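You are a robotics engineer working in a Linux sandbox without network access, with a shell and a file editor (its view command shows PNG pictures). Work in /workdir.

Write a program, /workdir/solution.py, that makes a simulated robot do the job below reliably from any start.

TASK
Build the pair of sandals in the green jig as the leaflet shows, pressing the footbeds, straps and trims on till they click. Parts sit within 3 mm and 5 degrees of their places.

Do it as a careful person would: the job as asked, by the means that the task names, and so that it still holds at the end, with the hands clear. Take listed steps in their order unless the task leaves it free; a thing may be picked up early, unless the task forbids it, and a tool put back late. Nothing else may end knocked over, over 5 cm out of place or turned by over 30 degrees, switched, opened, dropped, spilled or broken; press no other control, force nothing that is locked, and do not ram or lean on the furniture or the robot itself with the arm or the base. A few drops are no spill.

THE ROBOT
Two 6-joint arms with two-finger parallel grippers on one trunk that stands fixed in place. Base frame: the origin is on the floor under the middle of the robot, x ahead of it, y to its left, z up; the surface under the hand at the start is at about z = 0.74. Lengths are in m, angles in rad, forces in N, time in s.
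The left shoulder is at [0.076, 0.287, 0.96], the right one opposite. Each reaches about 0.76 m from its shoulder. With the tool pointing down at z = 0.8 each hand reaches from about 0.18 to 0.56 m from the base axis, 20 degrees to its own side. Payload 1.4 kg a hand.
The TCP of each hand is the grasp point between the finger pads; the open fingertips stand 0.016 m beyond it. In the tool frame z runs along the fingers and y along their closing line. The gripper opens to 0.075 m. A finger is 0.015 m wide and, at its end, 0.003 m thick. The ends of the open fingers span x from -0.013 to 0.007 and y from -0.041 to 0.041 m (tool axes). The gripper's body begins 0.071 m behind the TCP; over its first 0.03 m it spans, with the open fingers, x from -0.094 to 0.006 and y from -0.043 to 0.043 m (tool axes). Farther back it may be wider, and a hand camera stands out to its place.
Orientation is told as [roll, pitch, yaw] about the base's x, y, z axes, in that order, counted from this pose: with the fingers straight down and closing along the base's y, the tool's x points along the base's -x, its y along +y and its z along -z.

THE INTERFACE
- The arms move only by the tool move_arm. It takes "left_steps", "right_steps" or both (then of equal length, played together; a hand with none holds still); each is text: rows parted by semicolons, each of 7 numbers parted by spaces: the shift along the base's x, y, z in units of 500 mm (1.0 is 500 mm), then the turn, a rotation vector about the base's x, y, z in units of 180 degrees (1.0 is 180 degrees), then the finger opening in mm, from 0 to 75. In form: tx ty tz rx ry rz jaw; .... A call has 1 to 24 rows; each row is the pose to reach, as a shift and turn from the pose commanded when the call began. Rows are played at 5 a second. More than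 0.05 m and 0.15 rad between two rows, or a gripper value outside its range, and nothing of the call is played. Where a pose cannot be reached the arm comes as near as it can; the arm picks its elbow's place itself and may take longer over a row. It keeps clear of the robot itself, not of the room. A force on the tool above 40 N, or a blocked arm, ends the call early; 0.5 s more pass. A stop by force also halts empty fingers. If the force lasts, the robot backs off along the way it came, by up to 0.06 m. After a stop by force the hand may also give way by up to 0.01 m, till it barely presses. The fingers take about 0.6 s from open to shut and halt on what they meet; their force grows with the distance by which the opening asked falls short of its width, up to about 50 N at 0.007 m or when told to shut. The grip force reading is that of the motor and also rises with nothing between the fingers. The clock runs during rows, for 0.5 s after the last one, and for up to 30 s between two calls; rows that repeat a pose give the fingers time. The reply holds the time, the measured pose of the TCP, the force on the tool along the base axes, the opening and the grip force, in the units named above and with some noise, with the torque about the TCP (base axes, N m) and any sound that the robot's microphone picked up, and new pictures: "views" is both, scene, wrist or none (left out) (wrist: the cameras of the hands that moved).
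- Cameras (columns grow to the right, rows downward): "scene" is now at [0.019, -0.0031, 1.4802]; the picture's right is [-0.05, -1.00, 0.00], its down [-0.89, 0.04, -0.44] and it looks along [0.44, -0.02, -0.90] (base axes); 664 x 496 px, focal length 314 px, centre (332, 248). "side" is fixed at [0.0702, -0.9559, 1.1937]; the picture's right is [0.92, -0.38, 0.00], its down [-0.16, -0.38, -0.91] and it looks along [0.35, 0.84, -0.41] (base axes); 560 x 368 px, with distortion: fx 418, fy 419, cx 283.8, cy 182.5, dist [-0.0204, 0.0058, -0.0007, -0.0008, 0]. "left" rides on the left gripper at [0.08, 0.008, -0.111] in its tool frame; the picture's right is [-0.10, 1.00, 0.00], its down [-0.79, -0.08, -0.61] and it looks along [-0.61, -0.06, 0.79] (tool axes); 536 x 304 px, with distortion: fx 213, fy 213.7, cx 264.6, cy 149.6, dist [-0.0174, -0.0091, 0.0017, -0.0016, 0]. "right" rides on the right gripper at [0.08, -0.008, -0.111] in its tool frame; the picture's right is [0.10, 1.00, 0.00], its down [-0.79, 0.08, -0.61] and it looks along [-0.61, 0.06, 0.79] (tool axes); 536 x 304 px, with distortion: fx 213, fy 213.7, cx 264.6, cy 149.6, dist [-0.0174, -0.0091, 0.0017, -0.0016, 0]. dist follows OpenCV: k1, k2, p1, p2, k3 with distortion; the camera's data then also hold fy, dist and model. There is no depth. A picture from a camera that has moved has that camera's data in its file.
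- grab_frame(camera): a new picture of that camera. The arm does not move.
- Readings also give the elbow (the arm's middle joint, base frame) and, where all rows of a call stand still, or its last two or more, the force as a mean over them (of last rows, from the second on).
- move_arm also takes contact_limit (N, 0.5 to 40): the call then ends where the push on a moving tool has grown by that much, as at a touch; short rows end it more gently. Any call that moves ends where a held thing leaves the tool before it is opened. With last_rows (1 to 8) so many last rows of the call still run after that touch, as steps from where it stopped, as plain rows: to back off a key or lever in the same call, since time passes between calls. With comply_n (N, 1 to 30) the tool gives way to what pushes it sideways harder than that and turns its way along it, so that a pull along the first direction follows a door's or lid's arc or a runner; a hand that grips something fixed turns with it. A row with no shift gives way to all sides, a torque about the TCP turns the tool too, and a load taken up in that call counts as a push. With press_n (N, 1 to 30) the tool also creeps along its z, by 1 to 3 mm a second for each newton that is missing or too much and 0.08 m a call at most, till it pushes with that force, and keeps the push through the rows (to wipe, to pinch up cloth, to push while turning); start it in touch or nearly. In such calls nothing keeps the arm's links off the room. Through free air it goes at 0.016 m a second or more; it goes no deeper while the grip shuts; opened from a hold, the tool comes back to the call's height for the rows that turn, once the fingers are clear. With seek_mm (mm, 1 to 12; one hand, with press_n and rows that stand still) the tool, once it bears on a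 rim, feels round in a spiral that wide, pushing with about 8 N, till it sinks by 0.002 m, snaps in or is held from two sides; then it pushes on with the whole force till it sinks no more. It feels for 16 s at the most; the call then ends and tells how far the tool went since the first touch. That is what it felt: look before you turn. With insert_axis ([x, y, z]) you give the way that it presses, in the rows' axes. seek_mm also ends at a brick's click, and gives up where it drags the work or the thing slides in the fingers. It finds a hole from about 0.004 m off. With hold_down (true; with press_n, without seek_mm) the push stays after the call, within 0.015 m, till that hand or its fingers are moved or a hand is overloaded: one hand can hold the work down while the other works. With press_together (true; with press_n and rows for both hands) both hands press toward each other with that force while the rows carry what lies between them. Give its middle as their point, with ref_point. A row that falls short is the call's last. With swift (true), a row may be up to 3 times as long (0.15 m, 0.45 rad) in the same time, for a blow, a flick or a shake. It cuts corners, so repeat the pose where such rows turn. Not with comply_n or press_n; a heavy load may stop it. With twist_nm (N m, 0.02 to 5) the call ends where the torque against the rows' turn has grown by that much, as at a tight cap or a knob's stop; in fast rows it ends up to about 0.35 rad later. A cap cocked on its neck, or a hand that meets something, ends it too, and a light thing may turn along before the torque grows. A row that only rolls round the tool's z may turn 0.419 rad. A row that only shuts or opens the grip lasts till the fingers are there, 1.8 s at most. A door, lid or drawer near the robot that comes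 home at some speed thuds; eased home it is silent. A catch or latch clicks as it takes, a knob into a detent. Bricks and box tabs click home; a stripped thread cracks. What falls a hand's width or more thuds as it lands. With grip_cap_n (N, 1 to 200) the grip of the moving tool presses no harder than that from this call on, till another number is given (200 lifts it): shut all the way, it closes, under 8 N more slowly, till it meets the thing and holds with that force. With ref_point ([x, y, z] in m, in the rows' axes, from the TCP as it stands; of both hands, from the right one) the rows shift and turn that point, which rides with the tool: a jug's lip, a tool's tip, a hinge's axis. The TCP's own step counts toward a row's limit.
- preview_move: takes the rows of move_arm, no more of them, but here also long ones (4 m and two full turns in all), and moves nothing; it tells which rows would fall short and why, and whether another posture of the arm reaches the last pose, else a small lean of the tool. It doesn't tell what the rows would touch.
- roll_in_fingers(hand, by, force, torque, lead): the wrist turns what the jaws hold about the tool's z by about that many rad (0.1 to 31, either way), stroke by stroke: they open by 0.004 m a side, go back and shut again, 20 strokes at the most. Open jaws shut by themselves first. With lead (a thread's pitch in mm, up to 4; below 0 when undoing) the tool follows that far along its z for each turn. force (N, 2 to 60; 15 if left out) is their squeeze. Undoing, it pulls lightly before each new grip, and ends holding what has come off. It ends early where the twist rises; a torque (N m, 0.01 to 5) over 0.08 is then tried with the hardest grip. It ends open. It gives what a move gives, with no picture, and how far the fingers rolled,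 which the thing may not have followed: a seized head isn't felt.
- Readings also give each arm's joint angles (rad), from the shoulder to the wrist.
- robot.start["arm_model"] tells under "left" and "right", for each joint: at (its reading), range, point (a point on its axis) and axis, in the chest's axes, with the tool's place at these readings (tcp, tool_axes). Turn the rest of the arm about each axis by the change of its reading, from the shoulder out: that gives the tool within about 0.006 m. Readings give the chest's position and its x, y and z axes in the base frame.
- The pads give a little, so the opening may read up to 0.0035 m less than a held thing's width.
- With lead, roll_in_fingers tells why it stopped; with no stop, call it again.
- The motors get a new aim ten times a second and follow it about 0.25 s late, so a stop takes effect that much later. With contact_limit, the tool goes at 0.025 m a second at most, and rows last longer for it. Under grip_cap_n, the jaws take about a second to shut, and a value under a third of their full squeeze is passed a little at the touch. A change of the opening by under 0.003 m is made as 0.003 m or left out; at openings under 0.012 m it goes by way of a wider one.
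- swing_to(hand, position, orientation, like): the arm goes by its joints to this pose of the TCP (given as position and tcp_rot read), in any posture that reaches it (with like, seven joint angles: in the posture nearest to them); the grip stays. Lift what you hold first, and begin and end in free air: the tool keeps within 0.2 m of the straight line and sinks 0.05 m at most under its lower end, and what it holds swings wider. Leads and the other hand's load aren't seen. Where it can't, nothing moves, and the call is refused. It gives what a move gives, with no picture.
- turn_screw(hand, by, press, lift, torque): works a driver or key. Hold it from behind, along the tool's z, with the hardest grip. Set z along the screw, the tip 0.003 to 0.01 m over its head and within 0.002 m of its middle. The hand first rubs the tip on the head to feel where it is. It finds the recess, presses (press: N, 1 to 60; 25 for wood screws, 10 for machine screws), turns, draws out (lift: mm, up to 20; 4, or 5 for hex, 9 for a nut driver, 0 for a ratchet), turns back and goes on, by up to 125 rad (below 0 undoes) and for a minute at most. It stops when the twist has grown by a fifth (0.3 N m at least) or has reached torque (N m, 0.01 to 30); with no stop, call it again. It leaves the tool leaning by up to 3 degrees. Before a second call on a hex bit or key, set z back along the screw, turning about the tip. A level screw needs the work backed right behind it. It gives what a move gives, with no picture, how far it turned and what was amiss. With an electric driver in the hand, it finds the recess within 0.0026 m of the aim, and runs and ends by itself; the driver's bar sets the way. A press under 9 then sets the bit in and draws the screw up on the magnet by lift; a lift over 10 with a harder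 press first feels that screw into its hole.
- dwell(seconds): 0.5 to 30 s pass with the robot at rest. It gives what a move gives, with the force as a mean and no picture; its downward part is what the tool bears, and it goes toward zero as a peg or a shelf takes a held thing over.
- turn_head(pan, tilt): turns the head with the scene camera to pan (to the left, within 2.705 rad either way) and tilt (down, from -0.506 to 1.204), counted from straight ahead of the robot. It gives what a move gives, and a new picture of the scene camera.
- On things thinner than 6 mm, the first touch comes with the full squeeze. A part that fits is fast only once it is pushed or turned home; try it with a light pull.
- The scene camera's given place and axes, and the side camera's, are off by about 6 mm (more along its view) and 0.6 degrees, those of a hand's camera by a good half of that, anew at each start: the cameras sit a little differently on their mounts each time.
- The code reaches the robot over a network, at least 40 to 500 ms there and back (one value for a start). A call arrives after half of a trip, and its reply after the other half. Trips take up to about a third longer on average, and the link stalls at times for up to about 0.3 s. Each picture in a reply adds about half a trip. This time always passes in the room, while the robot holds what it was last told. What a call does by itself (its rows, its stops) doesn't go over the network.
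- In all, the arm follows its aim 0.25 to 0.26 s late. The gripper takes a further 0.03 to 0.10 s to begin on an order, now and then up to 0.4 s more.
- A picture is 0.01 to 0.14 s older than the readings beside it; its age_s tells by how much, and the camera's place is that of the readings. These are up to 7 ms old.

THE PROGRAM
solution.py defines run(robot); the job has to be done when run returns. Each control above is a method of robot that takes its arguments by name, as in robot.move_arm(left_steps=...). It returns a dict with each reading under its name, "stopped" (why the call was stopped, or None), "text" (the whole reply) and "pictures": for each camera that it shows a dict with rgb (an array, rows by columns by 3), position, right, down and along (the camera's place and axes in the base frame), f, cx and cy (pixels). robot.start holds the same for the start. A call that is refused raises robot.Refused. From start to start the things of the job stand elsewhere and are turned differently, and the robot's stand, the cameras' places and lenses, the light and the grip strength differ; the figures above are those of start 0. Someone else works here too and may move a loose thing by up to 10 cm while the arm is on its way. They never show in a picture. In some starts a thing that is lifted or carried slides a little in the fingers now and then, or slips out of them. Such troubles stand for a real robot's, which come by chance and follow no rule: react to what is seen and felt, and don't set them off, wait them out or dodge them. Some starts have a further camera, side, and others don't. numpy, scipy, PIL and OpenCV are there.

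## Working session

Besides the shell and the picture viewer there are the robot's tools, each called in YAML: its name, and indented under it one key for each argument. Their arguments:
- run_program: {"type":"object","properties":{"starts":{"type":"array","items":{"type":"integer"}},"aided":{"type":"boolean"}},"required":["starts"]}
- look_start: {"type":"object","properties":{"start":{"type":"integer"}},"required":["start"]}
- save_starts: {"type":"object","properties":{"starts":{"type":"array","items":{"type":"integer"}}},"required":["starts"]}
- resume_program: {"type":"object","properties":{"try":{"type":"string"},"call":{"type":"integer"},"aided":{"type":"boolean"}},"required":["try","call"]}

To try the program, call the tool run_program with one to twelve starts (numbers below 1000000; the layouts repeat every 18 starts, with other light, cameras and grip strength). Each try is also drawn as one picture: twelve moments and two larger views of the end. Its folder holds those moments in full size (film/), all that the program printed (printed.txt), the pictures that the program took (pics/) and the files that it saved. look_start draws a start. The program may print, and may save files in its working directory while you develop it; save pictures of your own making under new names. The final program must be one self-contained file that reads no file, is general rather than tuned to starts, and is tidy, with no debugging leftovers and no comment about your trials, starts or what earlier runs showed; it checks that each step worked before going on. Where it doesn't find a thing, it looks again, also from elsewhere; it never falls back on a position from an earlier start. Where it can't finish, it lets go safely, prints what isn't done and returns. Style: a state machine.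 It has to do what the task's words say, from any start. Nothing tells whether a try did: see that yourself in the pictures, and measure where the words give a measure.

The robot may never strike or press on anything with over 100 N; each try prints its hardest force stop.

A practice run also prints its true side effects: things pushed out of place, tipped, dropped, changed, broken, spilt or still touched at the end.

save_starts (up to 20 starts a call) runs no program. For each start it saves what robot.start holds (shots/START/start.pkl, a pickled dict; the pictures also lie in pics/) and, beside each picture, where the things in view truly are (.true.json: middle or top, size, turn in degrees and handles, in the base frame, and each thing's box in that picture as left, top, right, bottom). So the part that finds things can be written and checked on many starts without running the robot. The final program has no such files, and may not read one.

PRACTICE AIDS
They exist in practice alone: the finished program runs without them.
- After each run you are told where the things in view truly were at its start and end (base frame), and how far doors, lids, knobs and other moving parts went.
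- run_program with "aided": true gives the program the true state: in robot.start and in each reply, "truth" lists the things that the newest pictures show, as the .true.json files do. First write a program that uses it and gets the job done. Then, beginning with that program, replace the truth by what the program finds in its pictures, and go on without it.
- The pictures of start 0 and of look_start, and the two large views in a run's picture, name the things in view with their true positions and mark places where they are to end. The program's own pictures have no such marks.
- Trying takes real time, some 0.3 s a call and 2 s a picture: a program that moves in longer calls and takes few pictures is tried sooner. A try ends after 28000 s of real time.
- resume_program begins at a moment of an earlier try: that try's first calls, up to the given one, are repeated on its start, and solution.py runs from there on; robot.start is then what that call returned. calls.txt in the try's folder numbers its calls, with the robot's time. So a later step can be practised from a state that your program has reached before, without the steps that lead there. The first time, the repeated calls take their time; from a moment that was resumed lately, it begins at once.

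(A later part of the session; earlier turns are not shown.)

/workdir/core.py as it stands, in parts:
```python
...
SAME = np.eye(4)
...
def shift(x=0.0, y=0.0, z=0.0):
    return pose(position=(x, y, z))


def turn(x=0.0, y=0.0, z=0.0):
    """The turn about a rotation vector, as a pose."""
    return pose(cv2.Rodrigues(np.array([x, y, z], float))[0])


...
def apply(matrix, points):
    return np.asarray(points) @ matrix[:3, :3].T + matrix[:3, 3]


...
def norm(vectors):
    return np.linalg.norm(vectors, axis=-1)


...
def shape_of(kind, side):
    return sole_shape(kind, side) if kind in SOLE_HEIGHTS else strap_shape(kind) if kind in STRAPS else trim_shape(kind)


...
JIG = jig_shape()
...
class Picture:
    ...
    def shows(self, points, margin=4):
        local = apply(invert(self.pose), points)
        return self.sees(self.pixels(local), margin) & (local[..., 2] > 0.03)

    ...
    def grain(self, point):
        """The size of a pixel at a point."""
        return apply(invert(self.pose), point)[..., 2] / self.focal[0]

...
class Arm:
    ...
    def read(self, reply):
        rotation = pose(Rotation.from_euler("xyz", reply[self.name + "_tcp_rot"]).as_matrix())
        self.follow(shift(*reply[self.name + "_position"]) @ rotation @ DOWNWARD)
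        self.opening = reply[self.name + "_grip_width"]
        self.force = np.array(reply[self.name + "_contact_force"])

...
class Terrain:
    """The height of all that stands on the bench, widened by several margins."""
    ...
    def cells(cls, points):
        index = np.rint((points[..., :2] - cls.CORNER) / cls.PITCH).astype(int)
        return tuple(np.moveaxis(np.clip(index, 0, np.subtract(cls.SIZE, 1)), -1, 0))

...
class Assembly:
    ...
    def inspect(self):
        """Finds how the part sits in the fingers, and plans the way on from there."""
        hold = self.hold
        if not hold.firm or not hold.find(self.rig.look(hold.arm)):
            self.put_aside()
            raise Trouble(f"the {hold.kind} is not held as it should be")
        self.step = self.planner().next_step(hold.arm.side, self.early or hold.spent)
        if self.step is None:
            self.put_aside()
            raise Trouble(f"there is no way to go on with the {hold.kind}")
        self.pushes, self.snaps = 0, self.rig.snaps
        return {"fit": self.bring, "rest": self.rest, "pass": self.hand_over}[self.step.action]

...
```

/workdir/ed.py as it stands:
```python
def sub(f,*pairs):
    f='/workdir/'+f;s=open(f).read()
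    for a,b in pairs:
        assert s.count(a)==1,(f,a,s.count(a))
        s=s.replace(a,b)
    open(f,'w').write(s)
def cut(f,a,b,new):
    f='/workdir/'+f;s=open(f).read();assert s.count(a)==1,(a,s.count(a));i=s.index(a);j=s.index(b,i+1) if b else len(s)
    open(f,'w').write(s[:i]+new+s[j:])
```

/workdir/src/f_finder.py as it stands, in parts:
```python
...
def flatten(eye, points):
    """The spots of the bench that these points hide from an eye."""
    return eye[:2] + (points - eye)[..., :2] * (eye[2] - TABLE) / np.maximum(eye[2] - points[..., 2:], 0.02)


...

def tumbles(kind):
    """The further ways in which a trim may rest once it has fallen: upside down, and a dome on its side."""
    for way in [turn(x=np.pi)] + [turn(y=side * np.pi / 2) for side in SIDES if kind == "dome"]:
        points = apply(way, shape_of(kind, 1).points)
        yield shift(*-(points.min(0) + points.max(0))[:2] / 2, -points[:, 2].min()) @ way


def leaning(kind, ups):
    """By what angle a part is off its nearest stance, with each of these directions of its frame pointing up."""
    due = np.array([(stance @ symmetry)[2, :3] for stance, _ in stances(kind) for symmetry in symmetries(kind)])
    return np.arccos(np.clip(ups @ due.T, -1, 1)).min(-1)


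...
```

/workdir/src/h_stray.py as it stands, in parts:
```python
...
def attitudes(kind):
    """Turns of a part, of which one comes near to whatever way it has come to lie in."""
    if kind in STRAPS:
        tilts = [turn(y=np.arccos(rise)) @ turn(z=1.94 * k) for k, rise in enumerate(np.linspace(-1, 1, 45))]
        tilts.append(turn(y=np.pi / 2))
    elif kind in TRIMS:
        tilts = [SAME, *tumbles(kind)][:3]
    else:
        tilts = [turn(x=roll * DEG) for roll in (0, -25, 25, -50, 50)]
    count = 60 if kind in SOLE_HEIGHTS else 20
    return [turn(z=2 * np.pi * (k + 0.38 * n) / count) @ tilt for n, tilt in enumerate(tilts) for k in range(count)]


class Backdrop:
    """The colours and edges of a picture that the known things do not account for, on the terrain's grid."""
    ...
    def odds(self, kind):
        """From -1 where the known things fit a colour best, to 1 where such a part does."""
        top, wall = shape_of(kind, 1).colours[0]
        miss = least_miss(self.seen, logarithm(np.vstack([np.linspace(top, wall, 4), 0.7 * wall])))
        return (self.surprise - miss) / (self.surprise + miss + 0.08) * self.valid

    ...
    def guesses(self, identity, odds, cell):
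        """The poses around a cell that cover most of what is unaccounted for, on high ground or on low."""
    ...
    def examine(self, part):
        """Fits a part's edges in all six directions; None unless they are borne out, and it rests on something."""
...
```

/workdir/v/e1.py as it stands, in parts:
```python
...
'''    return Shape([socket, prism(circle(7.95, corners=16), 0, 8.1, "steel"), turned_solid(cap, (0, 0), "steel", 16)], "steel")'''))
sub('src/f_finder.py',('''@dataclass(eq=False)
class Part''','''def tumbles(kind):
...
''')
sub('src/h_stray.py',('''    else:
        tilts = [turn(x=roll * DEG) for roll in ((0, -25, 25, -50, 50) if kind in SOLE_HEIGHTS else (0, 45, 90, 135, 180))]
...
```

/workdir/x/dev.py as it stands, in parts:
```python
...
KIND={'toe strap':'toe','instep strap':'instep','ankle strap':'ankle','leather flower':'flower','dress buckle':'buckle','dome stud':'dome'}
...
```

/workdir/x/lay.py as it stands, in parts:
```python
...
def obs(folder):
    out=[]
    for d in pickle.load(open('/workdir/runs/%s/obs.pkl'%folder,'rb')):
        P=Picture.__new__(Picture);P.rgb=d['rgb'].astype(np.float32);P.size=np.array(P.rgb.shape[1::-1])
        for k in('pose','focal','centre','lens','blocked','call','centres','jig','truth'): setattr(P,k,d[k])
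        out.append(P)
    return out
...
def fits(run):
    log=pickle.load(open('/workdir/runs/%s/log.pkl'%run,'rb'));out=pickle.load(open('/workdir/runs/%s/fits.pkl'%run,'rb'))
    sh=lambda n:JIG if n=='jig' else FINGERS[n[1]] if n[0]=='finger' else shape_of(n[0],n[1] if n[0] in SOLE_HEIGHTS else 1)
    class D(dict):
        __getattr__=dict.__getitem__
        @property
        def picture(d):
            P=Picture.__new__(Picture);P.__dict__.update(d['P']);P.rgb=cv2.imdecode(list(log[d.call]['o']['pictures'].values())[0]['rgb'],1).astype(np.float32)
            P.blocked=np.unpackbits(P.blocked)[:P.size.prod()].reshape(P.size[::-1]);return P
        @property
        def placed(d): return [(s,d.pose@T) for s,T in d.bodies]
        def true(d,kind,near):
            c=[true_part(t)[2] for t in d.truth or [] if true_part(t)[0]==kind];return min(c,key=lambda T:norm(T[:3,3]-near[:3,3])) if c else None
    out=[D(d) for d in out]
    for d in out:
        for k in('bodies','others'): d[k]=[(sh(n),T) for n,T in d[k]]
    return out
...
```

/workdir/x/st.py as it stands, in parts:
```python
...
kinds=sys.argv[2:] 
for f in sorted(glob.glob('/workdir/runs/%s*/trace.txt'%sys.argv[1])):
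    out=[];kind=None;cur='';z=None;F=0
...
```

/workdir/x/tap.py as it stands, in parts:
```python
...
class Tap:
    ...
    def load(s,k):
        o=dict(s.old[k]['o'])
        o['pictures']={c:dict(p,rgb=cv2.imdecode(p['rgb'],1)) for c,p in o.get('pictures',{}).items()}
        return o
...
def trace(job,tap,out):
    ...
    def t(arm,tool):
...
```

View /workdir/v/a.png

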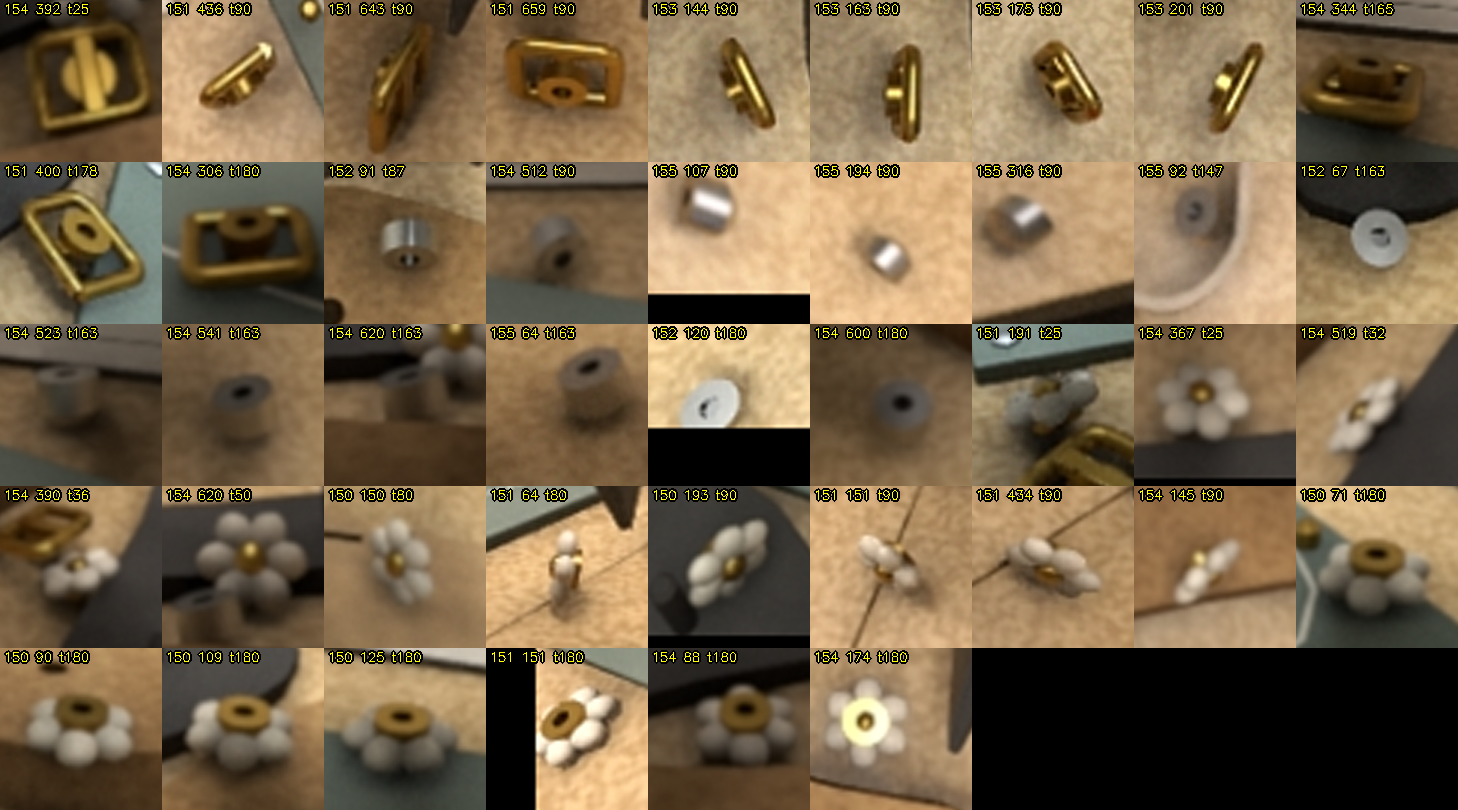

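```bash
cd /workdir/x; cat > t2.py <<'EOF'
from lay import *
import re
for run in sys.argv[1:]:
    folder='/workdir/runs/'+run.replace('_','_start');log=pickle.load(open(folder+'/log.pkl','rb'))
    for line in open(folder+'/trace.txt'):
        if 'no way to go on' not in line: continue
        k=int(line.split()[0]);kind=line.split()[-1];row=[]
        for j in range(k-7,k+3):
            e=log[j];o=e['o'];hand=[h for h in('left','right') if h+'_steps' in e['a']]
            if not hand and j<k: continue
            ts=[t for t in o.get('truth') or [] if KIND.get(t['name'])==kind]
            if hand: h=hand[0]
            p=np.array(o[h+'_position']);t=min(ts,key=lambda t:norm(p-t['centre'])) if ts else None
            if j>=k-5 and j<=k: row.append('w%.0f d%s'%(o[h+'_grip_width']*1000,'%.0f z%.0f t%d'%(norm(p-t['centre'])*1000,t['centre'][2]*1000,t['tilt']) if t else '-'))
        print(run,k,kind,' | '.join(row))
EOF
python3 t2.py 036_150 036_151 036_152 036_153 036_154 036_155
```

```text
Traceback (most recent call last):
  File "/workdir/x/t2.py", line 13, in <module>
    p=np.array(o[h+'_position']);t=min(ts,key=lambda t:norm(p-t['centre'])) if ts else None
               ~^^^^^^^^^^^^^^^
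KeyError: 'right_position'
```

```bash
cd /workdir/x; sed -i 's/if not hand and j<k: continue/if not hand: continue/' t2.py; python3 t2.py 036_150 036_151 036_152 036_153 036_154 036_155 | cut -c1-200
```

```text
036_150 86 flower w26 d22 z800 t180 | w26 d15 z837 t79 | w26 d15 z785 t80 | w43 d38 z765 t180 | w43 d77 z765 t180
036_150 105 flower w26 d12 z816 t119 | w26 d16 z827 t84 | w26 d16 z783 t84 | w43 d38 z765 t180 | w43 d75 z765 t180
036_150 121 flower w26 d18 z813 t178 | w26 d16 z831 t82 | w26 d16 z781 t82 | w42 d66 z753 t180 | w42 d103 z753 t180
036_150 138 flower w26 d21 z799 t180 | w26 d24 z832 t80 | w26 d24 z783 t80 | w42 d42 z764 t80 | w43 d84 z764 t80
036_151 187 flower w25 d17 z796 t180 | w25 d18 z828 t78 | w25 d20 z779 t78 | w42 d43 z750 t25 | w42 d89 z750 t25
036_151 426 buckle w27 d10 z822 t119 | w27 d10 z835 t80 | w27 d9 z781 t80 | w45 d29 z757 t90 | w45 d77 z757 t90
036_151 616 dome w9 d361 z746 t0 | w9 d360 z746 t0 | w9 d354 z746 t0 | w32 d353 z746 t0 | w32 d360 z746 t0
036_152 87 dome w15 d14 z835 t116 | w15 d14 z826 t86 | w15 d13 z777 t86 | w32 d19 z768 t87 | w32 d66 z768 t87
036_152 110 dome w15 d11 z944 t128 | w15 d14 z804 t176 | w15 d13 z748 t175 | w32 d15 z746 t180 | w32 d61 z746 t180
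036_152 186 dome w14 d199 z746 t180 | w14 d211 z746 t180 | w14 d196 z746 t180 | w32 d196 z746 t180 | w32 d213 z746 t180
036_152 207 dome w14 d370 z746 t180 | w14 d502 z746 t180 | w14 d502 z746 t180 | w32 d500 z746 t180 | w32 d503 z746 t180
036_152 234 dome w14 d667 z746 t180 | w14 d694 z746 t180 | w14 d796 z746 t180 | w14 d791 z746 t180 | w32 d791 z746 t180 | w32 d793 z746 t180
036_153 136 buckle w28 d10 z793 t0 | w28 d15 z824 t85 | w28 d15 z768 t84 | w49 d24 z757 t90 | w49 d70 z757 t90
036_154 103 flower w26 d21 z803 t127 | w26 d29 z834 t93 | w26 d29 z784 t93 | w43 d- | w43 d-
036_154 123 flower w25 d12 z794 t179 | w25 d34 z826 t86 | w25 d33 z775 t86 | w42 d35 z773 t90 | w42 d71 z773 t90
036_154 188 flower w26 d16 z793 t180 | w26 d15 z825 t91 | w26 d14 z770 t93 | w43 d21 z756 t0 | w43 d69 z756 t0
036_154 318 buckle w33 d29 z801 t178 | w33 d31 z829 t82 | w33 d32 z780 t81 | w49 d- | w49 d-
036_154 337 buckle w32 d31 z886 t129 | w32 d33 z824 t87 | w32 d33 z772 t87 | w49 d72 z749 t165 | w49 d111 z749 t165
036_154 363 buckle w28 d19 z866 t119 | w28 d29 z835 t76 | w28 d31 z805 t71 | w45 d43 z764 t0 | w45 d86 z764 t0
036_154 388 buckle w33 d21 z813 t0 | w33 d33 z831 t97 | w33 d35 z782 t98 | w48 d74 z750 t25 | w49 d111 z750 t25
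036_154 508 dome w15 d16 z796 t0 | w15 d27 z807 t40 | w15 d26 z759 t40 | w32 d43 z748 t90 | w32 d85 z748 t90
036_154 537 dome w15 d21 z792 t163 | w15 d23 z801 t164 | w15 d23 z746 t164 | w32 d23 z746 t163 | w32 d67 z746 t163
036_154 616 dome w15 d27 z793 t180 | w15 d23 z830 t84 | w15 d26 z780 t83 | w32 d50 z746 t163 | w32 d92 z746 t163Traceback (most recent call last):
  File "/workdir/x/t2.py", line 9, in <module>
    e=log[j];o=e['o'];hand=[h for h in('left','right') if h+'_steps' in e['a']]
      ~~~^^^
IndexError: list index out of range
```

```bash
cd /workdir; python3 - <<'EOF'
from ed import *
cut('src/f_finder.py','def tumbles(kind)','def leaning','''def tumbles(kind):
    """The further ways in which a trim may rest once it has fallen: upside down, or on its edge."""
    for way in (turn(x=np.pi), turn(y=np.pi / 2), turn(x=np.pi / 2)):
        points = apply(way, shape_of(kind, 1).points)
        yield shift(*-(points.min(0) + points.max(0))[:2] / 2, -points[:, 2].min()) @ way


''')
sub('src/h_stray.py',('tilts = [SAME, *tumbles(kind)][:3]','tilts = [SAME, *tumbles(kind), turn(x=0.6), turn(y=0.6), turn(x=2.7)]'))
EOF
python3 build.py; cd x; cat > t3.py <<'EOF'
# all hypotheses for each close trim sighting -> v/hyp{k}.pkl
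from fd import *
def data():
    D=pickle.load(open('/workdir/v/trims.pkl','rb'));out=[];count={}
    for d in D:
        P=d['picture']
        for t in d['things']:
            key=(d['run'],tuple(t['centre']))
            if P.shows(t['at']+np.array([[0,0,0],[.012,0,0],[-.012,0,0],[0,.012,0],[0,-.012,0]])).all() and P.grain(t['at'])<.0012 and count.get(key,0)<(5 if t['tilt']>15 else 2):
                count[key]=count.get(key,0)+1;out.append((d,t))
    return out
def backdrop(d,t):
    P=copy.copy(d['picture']);P.rgb=P.rgb.astype(np.float32)
    known=[(JIG if n=='jig' else shape_of(*n),T) for n,T in d['known']];known=[(s,T) for s,T in known if not(s is shape_of(t['kind'],1) and norm(apply(T,s.middle)-t['at'])<.025)]
    return Backdrop(P,known,types.SimpleNamespace(free=np.unpackbits(d['bench'])[:360*720].reshape(360,720)>0))
if __name__=='__main__':
    out={};k0=int(sys.argv[1])
    for n,(d,t) in enumerate(data()):
        if n%2!=k0: continue
        B=backdrop(d,t);idn=(t['kind'],1);odds=B.odds(t['kind']);cell=Terrain.cells(flatten(B.eye,t['at']))
        try: hs=[B.examine(g) for g in B.guesses(idn,odds,cell)]
        except Exception as e: print(n,e);continue
        out[n]=[(h.pose,h.support,h.score,h.info) for h in hs if h]
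    pickle.dump(out,open('/workdir/v/hyp%d.pkl'%k0,'wb'));print(len(out))
EOF
export OMP_NUM_THREADS=1; time (python3 t3.py 0 & python3 t3.py 1; wait)
```

```text
72 index -1 is out of bounds for axis 0 with size 0
138 index -1 is out of bounds for axis 0 with size 0
176 index -1 is out of bounds for axis 0 with size 0
220 index -1 is out of bounds for axis 0 with size 0
111
59 index -1 is out of bounds for axis 0 with size 0
71 index -1 is out of bounds for axis 0 with size 0
112
real	5m52.322s
user	11m32.053s
sys	0m0.728s
```

```bash
cd /workdir && wc -l src/*.py x/tap.py && cat mk.sh && cat src/h_stray.py
```

```text
    92 src/a_geometry.py
    71 src/b_kinematics.py
   113 src/c_mesh.py
   157 src/d_parts.py
   279 src/e_vision.py
   224 src/f_finder.py
   305 src/g_arm.py
   195 src/h_space.py
   149 src/h_stray.py
   348 src/i_plan.py
   286 src/j_world.py
   529 src/k_states.py
   124 x/tap.py
  2872 total
#!/bin/bash
# mk.sh ['extra python'] : development build of solution.py
cd /workdir; python3 build.py; (cat core.py x/tap.py; echo "$1") > solution.py; python3 -m pyflakes core.py 2>/dev/null; python3 -c "import solution"


# ---------------------------------------------------------------- finding a part that has fallen

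def runs_of(colours):
    """The edges of an image as vectors of a length up to 1, turned by twice the edge's direction."""
    runs = ((np.gradient(colours, axis=0) + 1j * np.gradient(colours, axis=1)) ** 2).sum(-1)
    return (np.dstack([runs.real, runs.imag]) / (abs(runs)[..., None] + 0.015)).astype(np.float32)


def least_miss(seen, choices):
    """How far each colour is from the nearest of its choices; shadows make brightness count less than hue."""
    return np.min([(((seen - choice) * (0.5, 1, 1)) ** 2).sum(-1) for choice in choices], 0)


def attitudes(kind):
    """Turns of a part, of which one comes near to whatever way it has come to lie in."""
    if kind in STRAPS:
        tilts = [turn(y=np.arccos(rise)) @ turn(z=1.94 * k) for k, rise in enumerate(np.linspace(-1, 1, 45))]
        tilts.append(turn(y=np.pi / 2))
    elif kind in TRIMS:
        tilts = [SAME, *tumbles(kind), turn(x=0.6), turn(y=0.6), turn(x=2.7)]
    else:
        tilts = [turn(x=roll * DEG) for roll in (0, -25, 25, -50, 50)]
    count = 60 if kind in SOLE_HEIGHTS else 20
    return [turn(z=2 * np.pi * (k + 0.38 * n) / count) @ tilt for n, tilt in enumerate(tilts) for k in range(count)]


class Backdrop:
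    """The colours and edges of a picture that the known things do not account for, on the terrain's grid."""

    BORDER = 250

    def __init__(self, picture, known, bench):
        self.picture, self.known, self.eye, self.grid = picture, known, picture.pose[:3, 3], Terrain.grid()
        self.altitude = self.eye[2] - TABLE
        self.terrain = Terrain(Terrain.BARE, known)
        solids = [body for body in known if body[0].radius > 0.1]
        self.solid = cv2.erode(Terrain(Terrain.BARE, solids).levels[0], np.ones((7, 7)))
        self.valid = ndimage.binary_erosion(picture.shows(self.grid) & bench.free, iterations=2)
        self.valid &= norm(self.grid - self.eye) < 2.2 * self.altitude
        self.heights, due = self.foresee()
        self.seen = logarithm(picture.sample(picture.project(self.grid)) + 8)
        self.seen -= np.median((self.seen - due)[self.valid], 0) if self.valid.any() else 0
        self.surprise = least_miss(self.seen, (np.roll(due, step, (0, 1)) for step in itertools.product((-1, 0, 1), repeat=2)))
        runs = runs_of(blur(self.seen, 0.5)) * self.valid[..., None]
        foreseen = 1.5 * (blur(runs_of(due), 1) * runs).sum(-1) / (norm(runs) ** 2 + 1e-6)
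        self.edges = runs * (1 - np.clip(foreseen, 0, 1))[..., None]

    def foresee(self):
        """The height and the colour of the known thing that hides each cell; it is dark under an arch."""
        near = ndimage.binary_dilation(self.valid, iterations=3)
        local = apply(invert(self.picture.pose), self.grid[near])
        scales, due = np.ones(Terrain.SIZE), np.ones(self.grid.shape, np.float32)
        nearness, due[near] = cast(self.picture.pose, self.known, local / local[:, 2:])
        scales[near] = 1 / np.maximum(nearness * local[:, 2], 1)
        points = self.eye + (self.grid - self.eye) * scales[..., None]
        roofs = cv2.erode(self.terrain.levels[0], np.ones((5, 5)))[Terrain.cells(points)]
        due[roofs > points[..., 2] + 0.015] *= 0.4
        return points[..., 2] - TABLE, logarithm(blur(due, 0.6))

    def odds(self, kind):
        """From -1 where the known things fit a colour best, to 1 where such a part does."""
        top, wall = shape_of(kind, 1).colours[0]
        miss = least_miss(self.seen, logarithm(np.vstack([np.linspace(top, wall, 4), 0.7 * wall])))
        return (self.surprise - miss) / (self.surprise + miss + 0.08) * self.valid

    def find(self, identity, near, scope=0.15):
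        """The part, looked for where the picture shows most signs of it, and rather near a point; or None."""
        odds, radius = self.odds(identity[0]), shape_of(*identity).radius
        signs = blur(np.maximum(blur(odds, 1), 0.05) * blur(norm(self.edges), 1.5), 0.3 * radius / Terrain.PITCH)
        signs *= self.valid / (1 + (norm(self.grid[..., :2] - near[:2]) / scope) ** 2)
        found, least = [], max(0.25 * signs.max(), 0.004)
        for _ in range(3):
            cell = np.unravel_index(signs.argmax(), signs.shape)
            if signs[cell] > least:
                found += filter(None, map(self.examine, self.guesses(identity, odds, cell)))
            signs *= norm(self.grid - self.grid[cell]) > max(1.2 * radius, 0.04)
        return max(found, key=lambda part: part.score, default=None)

    def guesses(self, identity, odds, cell):
        """The poses around a cell that cover most of what is unaccounted for, on high ground or on low."""
        shape, found, kept = shape_of(*identity), [], []
        reach = int(0.7 * shape.radius / Terrain.PITCH) + 3
        nearby = self.valid & (norm(self.grid - self.grid[cell]) < 0.6 * reach * Terrain.PITCH)
        low, high = np.percentile(self.heights[nearby], (10, 90))
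        for floor in (low, high) if high - low > 0.01 else (low,):
            exposed = self.valid & (self.heights < floor + 8 * MM)
            layers = np.dstack([0.12 * np.maximum(odds, np.where(exposed, -1, -0.15)), blur(self.edges, 0.9),
                                np.where(exposed, -0.18, -0.05)])
            layers = np.pad(layers.astype(np.float32), ((self.BORDER,), (self.BORDER,), (0,)))
            for attitude in attitudes(identity[0]):
                placement = attitude @ shift(*-shape.middle)
                scale = 1 - (floor - apply(placement, shape.points)[:, 2].min()) / self.altitude
                placement = shift(*self.eye + (self.grid[cell] - self.eye) * scale) @ placement
                template, corner = self.template(shape, placement)
                (top, left), (rows, columns) = corner + self.BORDER - reach, np.add(template.shape[:2], 2 * reach)
                likeness = cv2.matchTemplate(layers[top:top + rows, left:left + columns], template, cv2.TM_CCORR)
                best, place = cv2.minMaxLoc(likeness)[1::2]
                found.append(Part(*identity, shift(*np.subtract(place[::-1], reach) * Terrain.PITCH * scale) @ placement, best))
        count, units = 24 if identity[0] in TRIMS else 8, np.repeat((1, shape.radius), 3) / min(0.018, 0.45 * shape.radius)
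        for part in sorted(found, key=lambda part: -part.score):
            if len(kept) < count and all(norm(misfit(part.kind, part.pose, other.pose) * units) > 1 for other in kept):
                kept.append(part)
        return kept

    def template(self, shape, placement):
        """A part's cover, its edges and their strength, with the first cell of these."""
        flat = (flatten(self.eye, apply(placement, shape.points)) - Terrain.CORNER) / Terrain.PITCH
        flat = np.clip(flat, -100, np.add(Terrain.SIZE, 100))
        corner = flat.min(0).astype(int) - 2
        size = flat.max(0).astype(int) + 4 - corner
        canvas = np.zeros((*2 * size, 4), np.float32)
        paint(canvas, shape, placement, self.eye, (flat - corner)[:, ::-1])
        canvas = cv2.resize(canvas, size[::-1].tolist(), interpolation=cv2.INTER_AREA)
        runs = runs_of(canvas[..., 2:] * (0.8, 0.5))
        return np.dstack([canvas[..., 3], runs, norm(runs)]), corner

    def shown(self, part):
        """The share of a part that is in plain view."""
        points = carry(part.pose, skin(part.shape, 4 * MM))[:, :3]
        cells = Terrain.cells(flatten(self.eye, points))
        return (self.valid[cells] & (points[:, 2] > TABLE + self.heights[cells] - 4 * MM)).mean()

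    def novelty(self, part):
        """The share of a part's outline along which the picture has edges that nothing else accounts for."""
        contour = Contour(self.picture, [part.body], self.known, shaded=True)
        cells = Terrain.cells(flatten(self.eye, apply(self.picture.pose, contour.local)))
        return cv2.dilate(norm(self.edges), np.ones((2, 2)))[cells].sum() / (len(contour.local) + 5)

    def examine(self, part):
        """Fits a part's edges in all six directions; None unless they are borne out, and it rests on something."""
        frame = part.pose @ shift(*part.shape.middle)
        bodies, sight = [(part.shape, shift(*-part.shape.middle))], apply(invert(frame), self.eye)
        doubt = spread(3, (12, 5, 3) if part.kind in SOLE_HEIGHTS else 7)
        doubt[:3, :3] += np.outer(sight, sight) / (sight @ sight) * 6 * MM
        found = fit([self.picture], bodies, frame, doubt, self.known, rounds=4)
        found = fit([self.picture], bodies, found.pose, 0.6 * doubt, self.known)
        part = Part(*part.identity, found.pose @ bodies[0][1], 0, self.picture.grain(part.centre), found.support, True)
        if found.support < 0.5:
            return None
        balls, novelty, leeway = carry(part.pose, skin(part.shape, 4 * MM)), self.novelty(part), 4 * MM + 3 * part.grain
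        part.score = found.support * novelty * self.shown(part) ** 0.5
        pts = Terrain.cells(flatten(self.eye, balls[:, :3]))
        part.info = dict(col=100*self.odds(part.kind)[pts].mean(), nov=novelty, vis=self.shown(part), pen=1000 * (self.solid[Terrain.cells(balls)] - balls[:, 2]).max(), gap=1000 * self.terrain.clearance(balls, 3 * MM, 0), len=found.length)
        sunk, afloat = (self.solid[Terrain.cells(balls)] - balls[:, 2]).max(), self.terrain.clearance(balls, 3 * MM, 0)
        sight = self.eye - part.centre
        part.pose = shift(*sight / sight[2] * (max(sunk, 0) - max(afloat, 0))) @ part.pose
        return part if max(sunk, afloat) < leeway and self.shown(part) > 0.4 and part.score > 0.25 else None
```

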